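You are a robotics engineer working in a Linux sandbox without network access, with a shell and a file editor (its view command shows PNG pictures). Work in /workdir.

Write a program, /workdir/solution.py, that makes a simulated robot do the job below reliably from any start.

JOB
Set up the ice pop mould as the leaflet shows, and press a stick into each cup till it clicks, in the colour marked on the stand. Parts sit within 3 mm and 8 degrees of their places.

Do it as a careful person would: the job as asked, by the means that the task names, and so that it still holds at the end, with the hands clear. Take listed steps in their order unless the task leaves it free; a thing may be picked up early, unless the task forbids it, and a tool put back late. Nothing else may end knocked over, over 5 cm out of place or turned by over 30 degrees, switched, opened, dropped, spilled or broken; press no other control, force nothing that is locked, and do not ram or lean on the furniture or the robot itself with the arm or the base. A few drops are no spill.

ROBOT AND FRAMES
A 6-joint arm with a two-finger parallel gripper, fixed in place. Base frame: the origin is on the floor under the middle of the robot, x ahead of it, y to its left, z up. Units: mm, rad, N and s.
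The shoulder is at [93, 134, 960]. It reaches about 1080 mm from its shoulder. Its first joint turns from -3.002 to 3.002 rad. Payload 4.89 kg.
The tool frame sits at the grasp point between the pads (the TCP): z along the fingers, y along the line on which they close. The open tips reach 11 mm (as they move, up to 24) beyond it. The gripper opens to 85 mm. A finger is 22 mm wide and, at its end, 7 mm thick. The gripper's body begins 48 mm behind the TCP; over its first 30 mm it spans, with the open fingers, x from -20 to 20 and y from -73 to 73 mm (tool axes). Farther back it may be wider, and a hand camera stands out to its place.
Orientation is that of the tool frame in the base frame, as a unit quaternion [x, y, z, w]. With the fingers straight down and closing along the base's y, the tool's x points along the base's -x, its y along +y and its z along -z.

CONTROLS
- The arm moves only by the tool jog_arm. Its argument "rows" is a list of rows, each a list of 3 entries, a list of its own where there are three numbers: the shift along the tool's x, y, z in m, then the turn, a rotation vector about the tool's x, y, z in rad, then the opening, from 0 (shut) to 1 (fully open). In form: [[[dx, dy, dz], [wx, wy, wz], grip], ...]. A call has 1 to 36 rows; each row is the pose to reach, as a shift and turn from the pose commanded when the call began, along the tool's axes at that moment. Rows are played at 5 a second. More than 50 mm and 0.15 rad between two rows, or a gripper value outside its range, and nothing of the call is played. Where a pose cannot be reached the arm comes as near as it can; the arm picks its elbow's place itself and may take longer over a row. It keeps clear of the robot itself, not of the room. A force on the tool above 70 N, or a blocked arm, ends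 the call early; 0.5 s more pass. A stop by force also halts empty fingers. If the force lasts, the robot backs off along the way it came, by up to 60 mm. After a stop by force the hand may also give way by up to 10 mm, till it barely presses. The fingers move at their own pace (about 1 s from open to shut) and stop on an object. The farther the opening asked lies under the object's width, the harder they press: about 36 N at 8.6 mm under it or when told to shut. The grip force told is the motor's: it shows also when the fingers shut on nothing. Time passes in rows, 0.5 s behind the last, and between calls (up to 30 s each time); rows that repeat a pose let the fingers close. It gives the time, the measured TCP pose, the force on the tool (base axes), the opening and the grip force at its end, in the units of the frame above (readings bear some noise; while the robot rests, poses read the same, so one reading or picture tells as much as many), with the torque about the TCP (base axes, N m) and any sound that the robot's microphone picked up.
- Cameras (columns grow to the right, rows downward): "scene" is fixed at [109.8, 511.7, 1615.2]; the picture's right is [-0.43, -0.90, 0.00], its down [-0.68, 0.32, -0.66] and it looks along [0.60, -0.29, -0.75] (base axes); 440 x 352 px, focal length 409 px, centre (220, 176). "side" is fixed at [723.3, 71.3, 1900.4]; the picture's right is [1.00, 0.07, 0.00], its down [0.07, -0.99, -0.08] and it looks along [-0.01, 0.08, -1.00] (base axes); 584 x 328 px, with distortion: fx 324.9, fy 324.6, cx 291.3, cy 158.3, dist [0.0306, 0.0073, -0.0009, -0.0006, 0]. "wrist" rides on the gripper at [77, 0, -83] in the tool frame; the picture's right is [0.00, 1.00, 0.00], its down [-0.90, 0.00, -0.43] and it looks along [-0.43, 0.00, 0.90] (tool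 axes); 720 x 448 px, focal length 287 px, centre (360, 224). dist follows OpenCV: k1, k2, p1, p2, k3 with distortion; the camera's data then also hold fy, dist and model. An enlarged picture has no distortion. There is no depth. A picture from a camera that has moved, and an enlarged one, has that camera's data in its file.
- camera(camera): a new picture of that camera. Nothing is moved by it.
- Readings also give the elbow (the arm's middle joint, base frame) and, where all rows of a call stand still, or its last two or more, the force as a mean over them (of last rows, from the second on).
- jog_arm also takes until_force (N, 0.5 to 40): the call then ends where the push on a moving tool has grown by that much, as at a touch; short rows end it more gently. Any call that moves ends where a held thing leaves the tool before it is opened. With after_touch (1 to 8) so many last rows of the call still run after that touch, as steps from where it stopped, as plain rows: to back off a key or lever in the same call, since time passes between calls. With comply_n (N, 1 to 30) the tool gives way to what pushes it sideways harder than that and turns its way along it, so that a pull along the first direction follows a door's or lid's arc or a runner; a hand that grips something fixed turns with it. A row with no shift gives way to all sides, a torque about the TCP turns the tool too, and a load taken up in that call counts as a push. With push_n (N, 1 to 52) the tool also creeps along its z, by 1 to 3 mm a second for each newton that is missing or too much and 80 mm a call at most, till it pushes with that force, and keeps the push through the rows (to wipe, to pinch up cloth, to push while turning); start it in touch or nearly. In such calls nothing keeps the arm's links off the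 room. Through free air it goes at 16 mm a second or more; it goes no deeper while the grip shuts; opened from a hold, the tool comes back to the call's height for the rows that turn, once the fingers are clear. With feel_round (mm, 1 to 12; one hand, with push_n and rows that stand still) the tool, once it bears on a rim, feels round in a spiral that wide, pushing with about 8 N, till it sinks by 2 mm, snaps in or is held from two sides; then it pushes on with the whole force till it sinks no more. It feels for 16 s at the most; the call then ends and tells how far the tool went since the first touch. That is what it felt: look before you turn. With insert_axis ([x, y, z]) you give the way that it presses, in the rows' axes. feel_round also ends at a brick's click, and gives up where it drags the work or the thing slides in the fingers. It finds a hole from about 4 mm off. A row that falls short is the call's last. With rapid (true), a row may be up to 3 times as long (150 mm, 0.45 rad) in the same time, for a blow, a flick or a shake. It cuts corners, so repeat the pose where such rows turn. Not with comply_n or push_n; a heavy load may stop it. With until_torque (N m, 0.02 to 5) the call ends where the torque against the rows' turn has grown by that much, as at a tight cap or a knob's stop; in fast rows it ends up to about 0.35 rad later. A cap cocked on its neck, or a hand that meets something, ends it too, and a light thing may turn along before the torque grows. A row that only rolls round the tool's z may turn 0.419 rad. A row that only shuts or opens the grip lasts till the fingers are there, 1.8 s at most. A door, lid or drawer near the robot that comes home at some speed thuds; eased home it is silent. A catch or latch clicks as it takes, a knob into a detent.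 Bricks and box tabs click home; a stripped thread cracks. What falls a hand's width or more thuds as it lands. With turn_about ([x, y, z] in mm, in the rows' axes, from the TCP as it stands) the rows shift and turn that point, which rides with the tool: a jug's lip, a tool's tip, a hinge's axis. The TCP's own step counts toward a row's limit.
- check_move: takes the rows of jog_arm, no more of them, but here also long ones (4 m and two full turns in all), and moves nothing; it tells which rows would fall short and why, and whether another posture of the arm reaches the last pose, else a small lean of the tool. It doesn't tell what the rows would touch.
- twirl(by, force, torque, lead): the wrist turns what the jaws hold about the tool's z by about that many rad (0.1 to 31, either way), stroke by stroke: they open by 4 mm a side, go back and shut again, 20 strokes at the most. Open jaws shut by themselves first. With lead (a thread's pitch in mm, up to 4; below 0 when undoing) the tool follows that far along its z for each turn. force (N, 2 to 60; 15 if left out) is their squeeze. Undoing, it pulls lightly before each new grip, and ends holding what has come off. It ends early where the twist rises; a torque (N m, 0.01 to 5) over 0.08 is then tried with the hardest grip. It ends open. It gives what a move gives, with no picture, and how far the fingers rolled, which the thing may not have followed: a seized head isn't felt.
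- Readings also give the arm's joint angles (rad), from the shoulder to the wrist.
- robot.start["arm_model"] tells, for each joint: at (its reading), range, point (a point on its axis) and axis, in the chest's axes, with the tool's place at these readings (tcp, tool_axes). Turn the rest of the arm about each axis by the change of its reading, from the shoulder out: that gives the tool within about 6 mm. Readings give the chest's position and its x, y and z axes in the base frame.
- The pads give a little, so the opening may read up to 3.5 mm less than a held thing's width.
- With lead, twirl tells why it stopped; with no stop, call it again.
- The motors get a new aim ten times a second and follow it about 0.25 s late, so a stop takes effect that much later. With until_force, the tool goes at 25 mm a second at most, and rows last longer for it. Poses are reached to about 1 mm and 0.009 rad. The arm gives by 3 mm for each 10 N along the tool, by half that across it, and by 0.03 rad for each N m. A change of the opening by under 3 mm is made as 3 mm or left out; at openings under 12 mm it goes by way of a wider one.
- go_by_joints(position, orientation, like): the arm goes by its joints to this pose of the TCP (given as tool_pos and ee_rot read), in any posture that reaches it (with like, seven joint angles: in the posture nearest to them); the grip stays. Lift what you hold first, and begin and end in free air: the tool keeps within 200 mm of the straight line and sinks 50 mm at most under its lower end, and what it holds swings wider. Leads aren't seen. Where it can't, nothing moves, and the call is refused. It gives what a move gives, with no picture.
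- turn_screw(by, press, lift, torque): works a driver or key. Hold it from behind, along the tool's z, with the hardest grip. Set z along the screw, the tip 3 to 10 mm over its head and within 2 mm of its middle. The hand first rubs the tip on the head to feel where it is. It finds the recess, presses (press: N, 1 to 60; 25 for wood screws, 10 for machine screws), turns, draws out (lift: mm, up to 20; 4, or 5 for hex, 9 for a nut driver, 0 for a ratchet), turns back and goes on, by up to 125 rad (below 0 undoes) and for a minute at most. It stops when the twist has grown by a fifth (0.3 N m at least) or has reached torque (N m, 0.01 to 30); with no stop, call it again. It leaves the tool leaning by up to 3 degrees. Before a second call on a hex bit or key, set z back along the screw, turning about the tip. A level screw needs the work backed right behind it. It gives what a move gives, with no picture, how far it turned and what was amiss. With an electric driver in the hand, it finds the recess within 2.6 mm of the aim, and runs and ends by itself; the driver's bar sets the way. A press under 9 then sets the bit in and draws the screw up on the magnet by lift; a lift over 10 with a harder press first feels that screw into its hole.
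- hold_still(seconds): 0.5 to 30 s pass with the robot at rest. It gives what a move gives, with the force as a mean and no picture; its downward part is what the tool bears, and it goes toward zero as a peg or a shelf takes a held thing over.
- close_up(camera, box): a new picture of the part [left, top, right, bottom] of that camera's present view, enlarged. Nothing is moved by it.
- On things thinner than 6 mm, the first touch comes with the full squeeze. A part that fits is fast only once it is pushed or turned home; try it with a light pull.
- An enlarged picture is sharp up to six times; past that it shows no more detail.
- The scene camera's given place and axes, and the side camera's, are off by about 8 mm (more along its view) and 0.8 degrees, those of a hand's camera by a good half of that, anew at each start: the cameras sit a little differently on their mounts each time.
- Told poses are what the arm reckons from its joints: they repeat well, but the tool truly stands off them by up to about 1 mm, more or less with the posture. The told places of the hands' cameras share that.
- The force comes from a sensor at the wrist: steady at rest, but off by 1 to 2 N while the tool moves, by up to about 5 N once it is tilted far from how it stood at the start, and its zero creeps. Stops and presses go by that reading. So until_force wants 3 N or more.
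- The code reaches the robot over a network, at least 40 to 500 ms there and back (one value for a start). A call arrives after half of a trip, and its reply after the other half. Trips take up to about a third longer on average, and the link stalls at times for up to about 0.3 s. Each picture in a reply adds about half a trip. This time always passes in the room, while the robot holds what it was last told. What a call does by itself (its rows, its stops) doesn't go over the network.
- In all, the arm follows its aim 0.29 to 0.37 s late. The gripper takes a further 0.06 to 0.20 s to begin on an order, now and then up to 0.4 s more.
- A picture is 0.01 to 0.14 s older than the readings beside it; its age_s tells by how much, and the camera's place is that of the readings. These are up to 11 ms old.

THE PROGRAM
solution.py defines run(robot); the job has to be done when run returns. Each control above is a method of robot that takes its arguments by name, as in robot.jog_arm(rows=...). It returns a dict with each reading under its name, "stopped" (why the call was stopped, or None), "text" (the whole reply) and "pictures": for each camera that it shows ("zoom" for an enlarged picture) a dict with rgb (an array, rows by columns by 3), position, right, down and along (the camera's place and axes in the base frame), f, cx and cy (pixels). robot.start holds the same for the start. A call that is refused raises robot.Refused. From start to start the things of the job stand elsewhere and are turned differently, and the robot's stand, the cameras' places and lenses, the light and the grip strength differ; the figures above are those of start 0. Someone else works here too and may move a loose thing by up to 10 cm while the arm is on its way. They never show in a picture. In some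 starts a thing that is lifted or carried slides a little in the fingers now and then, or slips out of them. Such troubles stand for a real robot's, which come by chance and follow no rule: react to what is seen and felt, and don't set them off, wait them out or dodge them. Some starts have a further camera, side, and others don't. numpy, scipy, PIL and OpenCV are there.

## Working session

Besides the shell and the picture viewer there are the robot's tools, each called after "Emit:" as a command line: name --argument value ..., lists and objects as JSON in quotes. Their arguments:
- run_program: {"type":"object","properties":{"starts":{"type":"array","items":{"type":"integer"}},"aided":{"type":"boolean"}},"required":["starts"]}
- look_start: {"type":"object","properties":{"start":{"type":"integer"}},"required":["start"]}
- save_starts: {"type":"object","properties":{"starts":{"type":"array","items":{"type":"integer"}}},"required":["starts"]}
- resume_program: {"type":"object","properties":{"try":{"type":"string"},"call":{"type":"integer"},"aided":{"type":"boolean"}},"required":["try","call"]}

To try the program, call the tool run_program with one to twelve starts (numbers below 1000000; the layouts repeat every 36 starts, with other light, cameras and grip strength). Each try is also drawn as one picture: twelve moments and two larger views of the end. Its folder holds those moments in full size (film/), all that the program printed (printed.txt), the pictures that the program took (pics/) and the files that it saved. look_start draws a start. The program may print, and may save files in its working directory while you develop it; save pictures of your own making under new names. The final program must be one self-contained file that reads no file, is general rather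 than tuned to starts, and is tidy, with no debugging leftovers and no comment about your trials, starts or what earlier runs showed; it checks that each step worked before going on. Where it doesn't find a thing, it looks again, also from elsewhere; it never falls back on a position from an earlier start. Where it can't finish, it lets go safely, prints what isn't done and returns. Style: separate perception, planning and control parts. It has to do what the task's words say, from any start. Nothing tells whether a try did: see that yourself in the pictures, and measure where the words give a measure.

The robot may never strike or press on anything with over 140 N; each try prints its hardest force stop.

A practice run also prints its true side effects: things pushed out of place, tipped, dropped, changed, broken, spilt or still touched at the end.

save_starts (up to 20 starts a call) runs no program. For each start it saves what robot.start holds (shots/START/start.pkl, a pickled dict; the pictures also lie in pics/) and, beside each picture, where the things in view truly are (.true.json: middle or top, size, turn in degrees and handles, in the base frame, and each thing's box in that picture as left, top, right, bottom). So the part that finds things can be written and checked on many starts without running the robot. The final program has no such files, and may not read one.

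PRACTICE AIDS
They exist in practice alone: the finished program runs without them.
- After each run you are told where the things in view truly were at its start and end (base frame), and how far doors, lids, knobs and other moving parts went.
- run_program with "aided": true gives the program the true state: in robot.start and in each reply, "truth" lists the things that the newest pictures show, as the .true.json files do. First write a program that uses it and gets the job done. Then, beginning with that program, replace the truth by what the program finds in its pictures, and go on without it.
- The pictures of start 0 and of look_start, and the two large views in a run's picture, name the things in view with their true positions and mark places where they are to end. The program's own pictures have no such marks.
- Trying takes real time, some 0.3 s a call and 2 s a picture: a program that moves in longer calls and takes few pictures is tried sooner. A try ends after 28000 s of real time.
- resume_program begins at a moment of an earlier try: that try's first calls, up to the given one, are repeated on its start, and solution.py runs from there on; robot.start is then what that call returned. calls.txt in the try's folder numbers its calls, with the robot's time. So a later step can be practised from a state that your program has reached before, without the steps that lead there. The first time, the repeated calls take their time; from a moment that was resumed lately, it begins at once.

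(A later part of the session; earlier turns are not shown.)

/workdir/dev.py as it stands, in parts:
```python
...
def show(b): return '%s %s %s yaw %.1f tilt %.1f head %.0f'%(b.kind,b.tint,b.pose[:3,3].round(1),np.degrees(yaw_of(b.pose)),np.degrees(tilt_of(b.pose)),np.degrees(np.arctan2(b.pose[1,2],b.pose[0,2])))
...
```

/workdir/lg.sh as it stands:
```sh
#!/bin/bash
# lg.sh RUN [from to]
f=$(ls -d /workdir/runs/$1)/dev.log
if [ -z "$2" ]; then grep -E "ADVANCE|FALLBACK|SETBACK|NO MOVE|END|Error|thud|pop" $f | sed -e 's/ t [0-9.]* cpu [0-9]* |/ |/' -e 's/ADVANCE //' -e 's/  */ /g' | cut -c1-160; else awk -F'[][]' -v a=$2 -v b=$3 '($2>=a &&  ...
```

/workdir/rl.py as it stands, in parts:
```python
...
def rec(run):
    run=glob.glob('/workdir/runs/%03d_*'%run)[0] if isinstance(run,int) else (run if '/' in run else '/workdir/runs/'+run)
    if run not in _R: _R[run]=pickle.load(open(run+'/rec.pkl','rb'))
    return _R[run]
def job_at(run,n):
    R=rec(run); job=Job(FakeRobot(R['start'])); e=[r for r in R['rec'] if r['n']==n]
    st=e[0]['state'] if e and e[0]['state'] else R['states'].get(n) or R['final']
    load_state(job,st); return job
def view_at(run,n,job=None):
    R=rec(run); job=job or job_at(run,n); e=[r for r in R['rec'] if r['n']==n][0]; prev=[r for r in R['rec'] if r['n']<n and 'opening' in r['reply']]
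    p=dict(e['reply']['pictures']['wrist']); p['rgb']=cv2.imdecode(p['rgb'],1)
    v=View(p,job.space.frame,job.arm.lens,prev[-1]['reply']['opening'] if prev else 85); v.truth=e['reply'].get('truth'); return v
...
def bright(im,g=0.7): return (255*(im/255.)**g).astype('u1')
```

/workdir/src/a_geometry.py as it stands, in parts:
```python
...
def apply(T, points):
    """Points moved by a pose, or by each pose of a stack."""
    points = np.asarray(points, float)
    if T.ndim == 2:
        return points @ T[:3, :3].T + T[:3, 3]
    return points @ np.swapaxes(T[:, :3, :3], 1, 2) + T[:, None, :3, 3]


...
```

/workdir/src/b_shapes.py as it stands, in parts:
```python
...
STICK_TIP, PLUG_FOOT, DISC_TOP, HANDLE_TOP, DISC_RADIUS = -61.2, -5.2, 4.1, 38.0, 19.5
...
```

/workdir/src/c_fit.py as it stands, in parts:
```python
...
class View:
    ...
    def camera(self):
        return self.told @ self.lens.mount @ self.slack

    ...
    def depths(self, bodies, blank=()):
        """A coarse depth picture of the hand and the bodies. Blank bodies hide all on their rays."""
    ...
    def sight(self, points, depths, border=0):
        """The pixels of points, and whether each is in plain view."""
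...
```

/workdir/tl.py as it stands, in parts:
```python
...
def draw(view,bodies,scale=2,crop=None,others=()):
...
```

View /workdir/runs/027_start82/film.png

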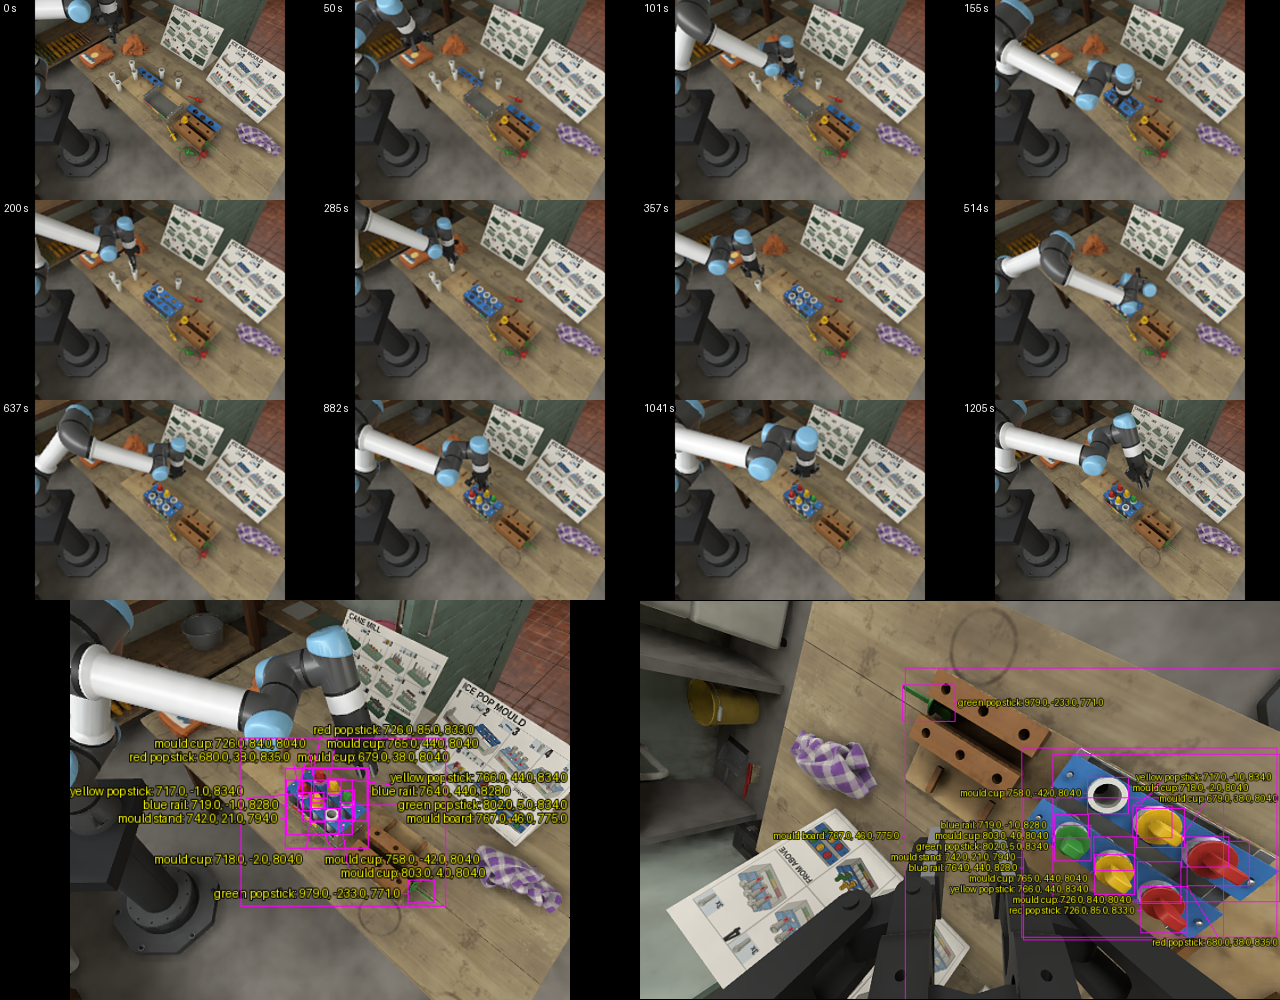

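```bash
cd /workdir && ./lg.sh 027_start82 354 392; ls runs | grep -E "start(10|46)$"; ./lg.sh 024_start10 | tail -12; cat src/b_shapes.py | head -130
```

```text
[354] confirm True stick yellow [ 2.8 16.7 137.3] yaw -98.2 tilt 23.0 head -114 moved [-17.5 3.1 27.8 5.2 21.2 -5.1] edges 0.47/81 share 0.88/0.76
[354] SETBACK the stick lies otherwise than it seemed
[354] ADVANCE front right stick cpu 164 | stick green [334.7 -13.7 29.8] yaw -100.1 tilt 92.8 head -177 -> ToParking stem cost 3.6+2.5 w 6/24 slant 82 lean 32/24
[355] jog 3 {} [ -4.5 -0.5 198.5] F [-0.1 -0.1 0.8] op 22.9 ff 0.1 
[357] confirm True stick green [350.9 -9.1 25.3] yaw 14.8 tilt 86.9 head -170 moved [ -5.9 2.5 -16.2 6.3 6.6 12.1] edges 0.92/64 share 0.96/0.21
[357] SETBACK the stick lies otherwise than it seemed
[357] ADVANCE front right stick cpu 167 | stick green [350.9 -9.1 25.3] yaw 14.8 tilt 86.9 head -170 -> ToParking stem cost 3.8+2.6 w 9/24 slant 82 lean 45/24
[358] jog 3 {} [365.6 -45. 89.7] F [ 1.4 -0.4 2.5] op 22.9 ff 0.1 
[360] confirm True stick green [344.6 -8.6 26.8] yaw 100.3 tilt 89.9 head -168 moved [ 1.2 1.6 6.1 1.4 -3. 2.2] edges 0.80/77 share 0.96/0.24
[362] jog 6 { 5.0} [370.5 -14.8 36.9] F [ 1.9 -0.2 3.1] op 22.9 ff 0.0 
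[363] jog 3 {} [370.5 -14.6 37.4] F [5.6 2.6 4.3] op 2.7 ff 24.8 
[364] jog 7 { 10.0} [370.5 -14.9 41.1] F [7.6 2.2 3.2] op 2.7 ff 25.1 stopped in row 3: force
[365] jog 1 { 5.0} [370.6 -14.7 37.6] F [2.9 0.6 3.5] op 2.7 ff 24.8 stopped in row 1: force
[365] SETBACK a stick did not come up
[366] jog 3 {} [369.6 -15.3 37.6] F [2.3 0.1 3. ] op 12.0 ff 0.1 
[367] jog 8 { 10.0} [372.5 -50. 73. ] F [2.1 0.7 2.6] op 12.0 ff 0.0 
[389] mould True [-0.4 0.5 9.8] yaw -0.18
[389] confirm False cup white [ -0.5 -31.4 23.8] yaw -0.2 tilt 0.1 head 148 moved [0. 0. 0. 0. 0. 0.] edges 0.45/746 share 0.98/3.00
[389] confirm False stick yellow [ 2.8 16.7 137.3] yaw -98.2 tilt 23.0 head -114 moved [0. 0. 0. 0. 0. 0.] edges 0.20/476 share 0.41/3.66
[389] confirm False stick green [344.7 -9.1 27.2] yaw -79.7 tilt 89.1 head -171 moved [0. 0. 0. 0. 0. 0.] edges 0.37/476 share 0.41/3.66
[389] SURVEY 10 views; marks ['red', 'yellow', 'green'] seated 12 loose 1 board [-0.1 -0. ] yaw -0.0
[389] ADVANCE front middle stick cpu 192 | stick yellow [ 0.2 -31. 109. ] yaw 88.9 tilt 4.9 head 112 -> ToSeat in place cost 0.3+0.8 w 12/26 slant 0 lean 5/0
[390] jog 3 {} [106.7 79.3 310.3] F [-0.8 -1.6 -0.5] op 26.0 ff 0.0 
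[392] confirm True stick yellow [ -0.1 -30.8 107.7] yaw 89.0 tilt 5.3 head 113 moved [ 0.2 0.3 -1.3 -0.2 0.3 0.1] edges 0.88/88 share 0.99/0.76
022_start10
024_start10
[351] front left stick | stick red [-440.3 -54.8 18.2] yaw -59.0 tilt 106.5 head -60 -> ToParking cost 0.1+0.5 w 12/40 slant 97 lean 9/10
[367] front left stick | stick red [-439.1 -54.7 18.2] yaw -58.8 tilt 106.4 head -61 -> ToParking cost 0.1+0.5 w 12/40 slant 97 lean 9/10
[383] front left stick | stick red [-440.4 -55.3 18.3] yaw -58.6 tilt 106.5 head -60 -> ToParking cost 0.1+0.5 w 12/40 slant 97 lean 9/10
[399] front left stick | stick red [-439.6 -55.3 18.2] yaw -59.9 tilt 106.4 head -60 -> ToParking cost 0.1+0.5 w 12/40 slant 97 lean 9/10
[415] front left stick | stick red [-439.7 -54.7 18.3] yaw -58.9 tilt 106.5 head -60 -> ToParking cost 0.1+0.5 w 12/40 slant 97 lean 9/10
[431] front left stick | stick red [-439.6 -54.5 18.2] yaw -57.2 tilt 106.3 head -60 -> ToParking cost 0.1+0.5 w 12/40 slant 97 lean 9/10
[447] front middle stick | stick yellow [168.7 -99.7 20. ] yaw -10.2 tilt 107.5 head -13 -> ToSeat cost 7.3+4.4 w 17/24 slant 75 lean 36/75
[466] front middle stick | stick yellow [ 0.8 -31.4 107.8] yaw 179.1 tilt 0.2 head -165 -> ToSeat in place cost 0.3+0.5 w 12/26 slant 0 lean 0/0
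[478] front right stick | stick green [334.4 -13.8 29.7] yaw 24.3 tilt 94.1 head -177 -> ToParking stem cost 3.5+0.8 w 7/24 slant 82 lean 32/25
[494] front right stick | stick green [-39.5 225.2 17.7] yaw 32.7 tilt 107.0 head -150 -> ToSeat loosely cost 3.5+2.9 w 12/40 slant 75 lean 32/75
[512] front right stick | stick green [ 56.7 -31.5 118.4] yaw 104.4 tilt 0.9 head -71 -> ToSeat in place cost 0.1+1.1 w 12/26 slant 0 lean 1/0
[547] END cpu 194
# ======================================================================================
# Shapes of the things
# ======================================================================================

BEVELS = unit([d for d in itertools.product((-1, 0, 1), repeat=3) if any(d)])
EDGE_SPACING = 2.5


class Solid:
    """A convex piece, kept as the planes that bound it."""

    def __init__(self, points):
        points = np.asarray(points, float)
        self.hull = ConvexHull(points)
        self.points = points[self.hull.vertices]
        normals = np.vstack([self.hull.equations[:, :3], BEVELS])
        self.normals = unit(np.unique(normals.round(3) + 0.0, axis=0))
        self.offsets = (self.points @ self.normals.T).max(0)
        self.low, self.high = self.points.min(0), self.points.max(0)

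    def gap(self, points):
        """About how far each point lies outside the piece; below zero inside it."""
        return (points @ self.normals.T - self.offsets).max(-1)

    def entry(self, eye, points, grow=0.0):
        """Where the ray from the eye (0) to each point (1) enters the piece; inf if it misses."""
        rays = points - eye
        to_middle = (self.low + self.high) / 2 - eye
        radius = np.linalg.norm(self.high - self.low) / 2 + 2 * abs(grow)
        near = np.linalg.norm(np.cross(unit(rays), to_middle), axis=1) < radius
        result = np.full(len(points), np.inf)
        if near.any():
            slope = rays[near] @ self.normals.T + 1e-9
            crossing = (self.offsets + grow - self.normals @ eye) / slope
            enter = np.where(slope < 0, crossing, -np.inf).max(1)
            leave = np.where(slope > 0, crossing, np.inf).min(1)
            result[near] = np.where((enter < leave) & (leave > 0), enter, np.inf)
        return result

    def edges(self):
        """Rows of point, tangent and the normals of the two faces that meet there."""
        rows, hull = [], self.hull
        for i, neighbours in enumerate(hull.neighbors):
            for j in neighbours[neighbours > i]:
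                first, second = hull.equations[i, :3], hull.equations[j, :3]
                if first @ second < 0.9999:
                    a, b = hull.points[np.intersect1d(hull.simplices[i], hull.simplices[j])]
                    count = int(np.clip(np.linalg.norm(b - a) / EDGE_SPACING, 1, 40))
                    rows += [(a + (b - a) * (k + 0.5) / count, unit(b - a), first, second)
                             for k in range(count)]
        return np.array(rows)


def box(xs, ys, zs):
    return Solid(list(itertools.product(xs, ys, zs)))


def lathe(profile, centre=(0, 0), count=24):
    """A round piece from pairs of radius and height."""
    return Solid(np.vstack([circle(r, z, centre, count) for r, z in profile]))


def loft(levels):
    """A piece of oblong section, from half length, half width and height at each level."""
    return Solid([(sx * x, sy * y, z) for x, y, z in levels for sx in (-1, 1) for sy in (-1, 1)])


def mouth(radius, z, centre=(0, 0), up=1):
    """The edge rows of a round hole in a face that looks up (or down)."""
    count = int(np.clip(2 * np.pi * radius / EDGE_SPACING, 16, 36))
    outward = circle(1, count=count)
    return np.stack([circle(radius, z, centre, count), np.cross(Z, outward),
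                     np.tile(up * Z, (count, 1)), -outward], 1)


class Shape:
    """A thing's convex pieces, and the edges and coloured probe points by which it is found."""

    def __init__(self, solids=(), mouths=(), plain=(), probes=()):
        self.solids = list(solids) + list(plain)
        self.probes = np.vstack(probes) if len(probes) else None
        groups = [solid.edges() for solid in solids] + list(mouths)
        self.edges = np.concatenate(groups) if groups else np.zeros((0, 4, 3))
        self.is_mouth = np.arange(len(self.edges)) >= len(self.edges) - sum(map(len, mouths))
        self.corners = np.vstack([solid.points for solid in self.solids])


BOARD_TOP = 9.0
BOARD_X, BOARD_Y = (-340, 340), (-67.5, 137.5)
RACK_TOP = 71.0
RACK_X, RACK_ROWS, RACK_HALF_WIDTH = (150, 330), (-43.5, 25.5), 20
RACK_HOLES = [(x, y) for y in RACK_ROWS for x in (175, 240, 305)]
RAIL_RESTS = [(-225, 101.5), (225, 101.5)]
REST_TOP = 21.0
RACK = [box(RACK_X, (y - RACK_HALF_WIDTH, y + RACK_HALF_WIDTH), (BOARD_TOP, RACK_TOP)) for y in RACK_ROWS]
RESTS = [box((x + dx - 6, x + dx + 6), (y - 26, y + 26), (BOARD_TOP, REST_TOP)) for x, y in RAIL_RESTS for dx in (-55, 55)]
FIXTURES = Shape(plain=RACK + RESTS)
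BOARD = Shape(
    RACK, [mouth(7.2, RACK_TOP, hole) for hole in RACK_HOLES], [box(BOARD_X, BOARD_Y, (0, BOARD_TOP))] + RESTS,
    [line((155, y + dy, RACK_TOP), (325, y + dy, RACK_TOP), 5) for y in RACK_ROWS for dy in (-15, 15)])

WALL_TOP, PEG_TOP = 74.0, 91.0
PEG_X, ROW_Y = 100.0, 32.0
CUP_XS = (-56.0, 0.0, 56.0)
STAND = Shape(
    [box((s * 92, s * 108), (-64, 64), (0, WALL_TOP)) for s in (-1, 1)]
    + [box((-92, 92), (-64, 64), (0, 6)), box((-92, 92), (-64, -61), (6, 38))]
    + [lathe([(3.0, WALL_TOP), (3.0, PEG_TOP - 1.5), (1.5, PEG_TOP)], (sx * PEG_X, sy * ROW_Y), 12)
       for sx in (-1, 1) for sy in (-1, 1)],
    probes=[line((x, -60, z), (x, 60, z), 6) for x, z in ((-104, WALL_TOP), (-50, 6), (50, 6), (104, WALL_TOP))])
LABEL = Shape(plain=[box((-86, 86), (-66, -62), (19, 39))])
LABEL_HEIGHT = 29.0

RAIL_HALF = np.array([110.0, 22.0, 5.0])
RAIL = Shape(
    [box(*np.outer(RAIL_HALF, (-1, 1)))],
    [mouth(radius, up * RAIL_HALF[2], (x, 0), up) for up in (1, -1)
     for radius, xs in ((16.0, CUP_XS), (3.4, (-PEG_X, PEG_X))) for x in xs],
    probes=[line((-107, y, 3), (107, y, 3), 9) for y in (-19, 19)] + [line((-84, 0, 3), (84, 0, 3), 4)])

CUP_HEIGHT, COLLAR_FOOT, COLLAR_RADIUS, CUP_BORE = 82.0, 70.0, 19.7, 13.45
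CUP = Shape(
    [lathe([(12.0, 0), (13.2, 1.5), (15.5, COLLAR_FOOT)]),
     lathe([(COLLAR_RADIUS, COLLAR_FOOT), (COLLAR_RADIUS, CUP_HEIGHT)])],
    [mouth(CUP_BORE, CUP_HEIGHT)],
    probes=[circle(r, z, count=n) for r, z, n in ((11, 3, 6), (12, 25, 5), (13, 50, 5), (18, 72, 8), (18, 80, 8))])

# A stick's origin lies in the middle of its disc's underside; z points to the handle's end.
STICK_TIP, PLUG_FOOT, DISC_TOP, HANDLE_TOP, DISC_RADIUS = -61.2, -5.2, 4.1, 38.0, 19.5
HANDLE_HALF, STEM_HALF = np.array([11.0, 6.0]), np.array([4.9, 1.5])
```

```bash
cd /workdir && cat > t24.py <<'EOF'
exec(open('/workdir/rl.py').read())
run='027_start82'; R=rec(run); job=job_at(run,354); part=[p for p in job.scene.loose if p.tint=='green'][0]
print(show(part),apply(part.pose,[(0,0,STICK_TIP),(0,0,HANDLE_TOP)]),'shoulder',job.space.shoulder)
part=job_at(run,389).scene.loose[0]; print(show(part))
ns=[r['n'] for r in R['rec'] if r['name']=='camera' and 355<r['n']<390]
vs=[(n,view_at(run,n,job)) for n in ns]
vs=[(n,v) for n,v in vs if v.sight(np.array([(345,-9,27.)]),v.depths(()),30)[1][0]]
vs.sort(key=lambda a:np.linalg.norm(a[1].camera[:3,3]-(345,-9,27)))
print([n for n,v in vs])
cv2.imwrite('/tmp/a.png',bright(np.vstack([np.hstack([draw(v,[],scale=3,crop=(np.array([345,-9,27.]),75)) for n,v in vs[k:k+3]]) for k in (0,3)])))
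EOF
OMP_NUM_THREADS=1 python3 t24.py; cat src/e_scene.py; sed -n 130,215p src/b_shapes.py
```

```text
stick green [334.7 -13.7  29.8] yaw -100 tilt 92.8 head -177 [[395.7  -10.28  32.8 ]
 [296.78 -15.77  27.88]] shoulder [-467.28 -497.04  220.96]
stick yellow [  2.8  16.7 137.3] yaw -98 tilt 23.0 head -114
[360, 357, 375, 372, 387, 389, 370]
# ======================================================================================
# Perception: the scene as a whole
# ======================================================================================

PARTS = [("rail", "blue", 2)] + [("stick", tint, 2) for tint in STICK_TINTS] + [("cup", "white", 6)]
NEAR_LEVEL = np.array([4, 4, 1.5, 0.002, 0.002, 0.04])


def levelled(T, height):
    return pose((*T[:2, 3], height), turn(yaw_of(T) * Z)[:3, :3])


class Scene:
    """What is known to be on the table, and how far the mould is built."""

    def __init__(self, seats, board, stand, rails, front):
        self.seats, self.board, self.stand, self.front = seats, board, stand, front
        self.loose, self.clutter = list(rails), []
        self.marks = [None] * len(CUP_XS)

    @property
    def seated(self):
        return [seat.part for seat in self.seats if seat.part]

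    def things(self, *without):
        bodies = [self.board, self.stand, label_of(self.stand)] + self.seated + self.loose
        return [body for body in bodies if body not in without]

    def obstacles(self, *without):
        return self.things(*without) + self.clutter

    def as_built(self, *without):
        """The obstacles as they will be when every seat is filled."""
        parts = [Body(seat.kind, SHAPES[seat.kind], self.stand.pose @ seat.place) for seat in self.seats]
        return self.obstacles(*self.seated, *without) + parts

    def put_in(self, part, seat):
        self.loose.remove(part)
        seat.part, part.pose = part, self.stand.pose @ seat.place

    def refit_board(self, views):
        self.board.pose = levelled(self.board.pose, 0)
        fit(views, {self.board: FLAT}, self.things(self.board))

    def refit_mould(self, views):
        """Fits the stand together with all that is seated in it; tells whether it was seen there."""
        before, members = self.stand.pose, [self.stand] + self.seated
        self._put_stand(levelled(before, BOARD_TOP))
        quality = fit(views, {self.stand: NEAR_LEVEL}, self.things(*members), riders=self.seated).values()
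        seen = sum(share * count for share, count in quality) > 0.45 * max(sum(count for _, count in quality), 30)
        if not seen:
            self._put_stand(before)
        return seen

    def follow_mould(self, view, trust=0.5):
        """Checks the mould in one view. Of a shift that is small, only the trusted share is believed."""
        before = self.stand.pose
        seen = self.refit_mould([view])
        step = step_between(before, self.stand.pose)
        if np.linalg.norm(step[:2]) < 2.6 and abs(step[5]) < rad(0.7):
            self._put_stand(before @ nudge(step * trust))
        return seen

    def _put_stand(self, new_pose):
        self.stand.pose = new_pose
        for seat in self.seats:
            if seat.part:
                seat.part.pose = new_pose @ seat.place

    def _find_stand(self, views):
        for stand in find_parts(views, "stand", "white", 1, [self.board], self.front):
            self._put_stand(stand.pose @ turn(np.pi * Z * (stand.pose[0, 0] < 0)))

    def _taken(self, seat):
        return seat.part or any(seat.harbours(part, self.stand) for part in self.loose)

    def _check(self, views, seat):
        """Counts a seat as empty again if its part is gone or does not sit right."""
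        others, trial = self.things(seat.part), seat.part.at(seat.part.pose)
        if confirm(views, trial, others):
            if not seat.fits(trial, self.stand):
                self.loose.append(trial)
                seat.part = None
        elif is_missing(views, trial, others):
            seat.part = None

    def update(self, views):
        """Brings all that is known up to date from a set of overviews."""
        self.refit_board(views)
        if not self.refit_mould(views):
            self._find_stand(views)
            self.refit_mould(views)
        for seat in reversed(self.seats):
            if seat.part and not any(seat in other.supports and self._taken(other) for other in self.seats):
                self._check(views, seat)
        self.loose = [part for part in self.loose if confirm(views, part, self.things(part))]
        for kind, tint, number in PARTS:
            wanted = number - sum(part.tint == tint for part in self.seated + self.loose)
            self.loose += find_parts(views, kind, tint, wanted, self.things(), self.front)
        seen = read_label(views, self.stand, self.seated + self.loose)
        self.marks = [old or new for old, new in zip(self.marks, seen)]
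        self.clutter = find_clutter(views, self.things(), self.front)


HANDLE_HALF, STEM_HALF = np.array([11.0, 6.0]), np.array([4.9, 1.5])
STICK = Shape(
    [lathe([(DISC_RADIUS - 0.7, 0), (DISC_RADIUS, 0.7), (DISC_RADIUS, DISC_TOP - 1), (DISC_RADIUS - 1, DISC_TOP)]),
     lathe([(10.6, PLUG_FOOT), (13.0, PLUG_FOOT + 2), (13.0, 0)]),
     loft([(2.1, STEM_HALF[1], STICK_TIP), (*STEM_HALF, STICK_TIP + 5.4), (*STEM_HALF, PLUG_FOOT)]),
     Solid([(sx * (x - cut_x), sy * (HANDLE_HALF[1] - cut_y), z)
            for x, z in ((9.2, DISC_TOP), (11.1, 31), (9.3, 35.4), (5.5, HANDLE_TOP))
            for cut_x, cut_y in ((0, 1), (1, 0)) for sx in (-1, 1) for sy in (-1, 1)])],
    probes=[line((0, 0, -57), (0, 0, -10), 10), circle(17.5, 2, count=12), circle(9, -3, count=4)]
    + [line((x, y, 10), (x, y, 33), 4) for x in (-8.5, 8.5) for y in (-4, 4)])


@dataclasses.dataclass(eq=False)
class Body:
    """A thing on the table."""
    kind: str
    shape: Shape
    pose: np.ndarray
    tint: str = None
    parkings: int = 0       # how often it was moved only to be taken again

    def at(self, new_pose):
        return Body(self.kind, self.shape, new_pose, self.tint)

    @property
    def middle(self):
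        return apply(self.pose, (self.shape.corners.min(0) + self.shape.corners.max(0)) / 2)

    def entry(self, eye, points, grow=0.0):
        inverse = invert(self.pose)
        eye, points = apply(inverse, eye), apply(inverse, points)
        return np.min([solid.entry(eye, points, grow) for solid in self.shape.solids], axis=0)

    def gap(self, points):
        local = apply(invert(self.pose), points)
        return np.min([solid.gap(local) for solid in self.shape.solids], axis=0)


def is_lying(body):
    return rad(45) < tilt_of(body.pose) < rad(135)


def beads(a, b, radius):
    """Balls (rows of x, y, z and radius) that fill a rod."""
    count = int(np.linalg.norm(np.subtract(b, a)) / (0.9 * radius)) + 2
    return np.column_stack([line(a, b, count), np.full(count, radius)])


LOAD_BALLS = dict(
    rail=np.vstack([beads((-104, y, 0), (104, y, 0), 8.0)[::2] for y in (-16, 0, 16)]),
    cup=np.vstack([beads((0, 0, 13), (0, 0, 45), 16.0), beads((0, 0, 60), (0, 0, 70), 21.0)]),
    stick=np.vstack([beads((0, 0, -57), (0, 0, -6), 5.0), beads((0, 0, 4), (0, 0, 28), 12.0),
                     np.column_stack([circle(15.5, 2, count=14), np.full(14, 5.0)])]))

FULL_OPENING = 85.0
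CAMERA_IN_TOOL = pose((77.0, 0.0, -82.2), axes_from((-0.4302, 0, 0.9027), Y))


def finger_tip(opening):
    """How far the tips reach beyond the TCP at an opening; the linkage swings them forward."""
    return np.sqrt(57.5 ** 2 - (opening / 2 - 5.6) ** 2) - 33.0


@functools.lru_cache(maxsize=None)
def hand_balls(opening):
    """The gripper and its camera as balls in the tool frame: the finger pads, and all the rest."""
    face, tip = opening / 2, finger_tip(opening)
    inner = np.array([face + 7.6, tip - 44.0])
    outer = inner + (18.0, -6.5)
    swing = 0.8 * (1 - opening / FULL_OPENING) - 0.117
    crank = np.array([30.6 + 31.7 * np.cos(swing), -83.5 + 31.7 * np.sin(swing)])
    pads = [beads((x, face + 3.7, tip - 3.7), (x, face + 3.7, tip - 35), 3.7)[::2] for x in (-7.3, 0, 7.3)]
    pads += [beads((-9.5, face + y, tip - 1.5), (9.5, face + y, tip - 1.5), 1.5)[::5] for y in (1.5, 5.5)]
    links = [((face + 8, tip - 11), (face + 9.5, tip - 33), 5.0, (-3, 3)),
             (inner + (4, 6), outer, 6.0, (-8, 0, 8)),
             (inner, (13.2, -77.5), 7.5, (-13, 0, 13)),
             (outer, crank, 6.0, (-8, 0, 8)),
             (crank, (30.6, -83.5), 9.0, (-4, 4))]
    rest = [beads((x, *a), (x, *b), radius) for a, b, radius, xs in links for x in xs]
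    pads, rest = (np.vstack([np.vstack(group) * (1, side, 1, 1) for side in (1, -1)]) for group in (pads, rest))
    body = [beads((0, 0, -100), (0, 0, -150), 42.0), beads((0, -18, -88), (0, 18, -88), 29.0),
            beads((84, -5, -96), (84, 5, -96), 21.0), beads((40, 0, -122), (80, 0, -105), 12.0)]
    body += [beads((-42, y, -108), (-42, y, -82), 17.0) for y in (-8, 8)]
    return pads, np.vstack([rest] + body)
```

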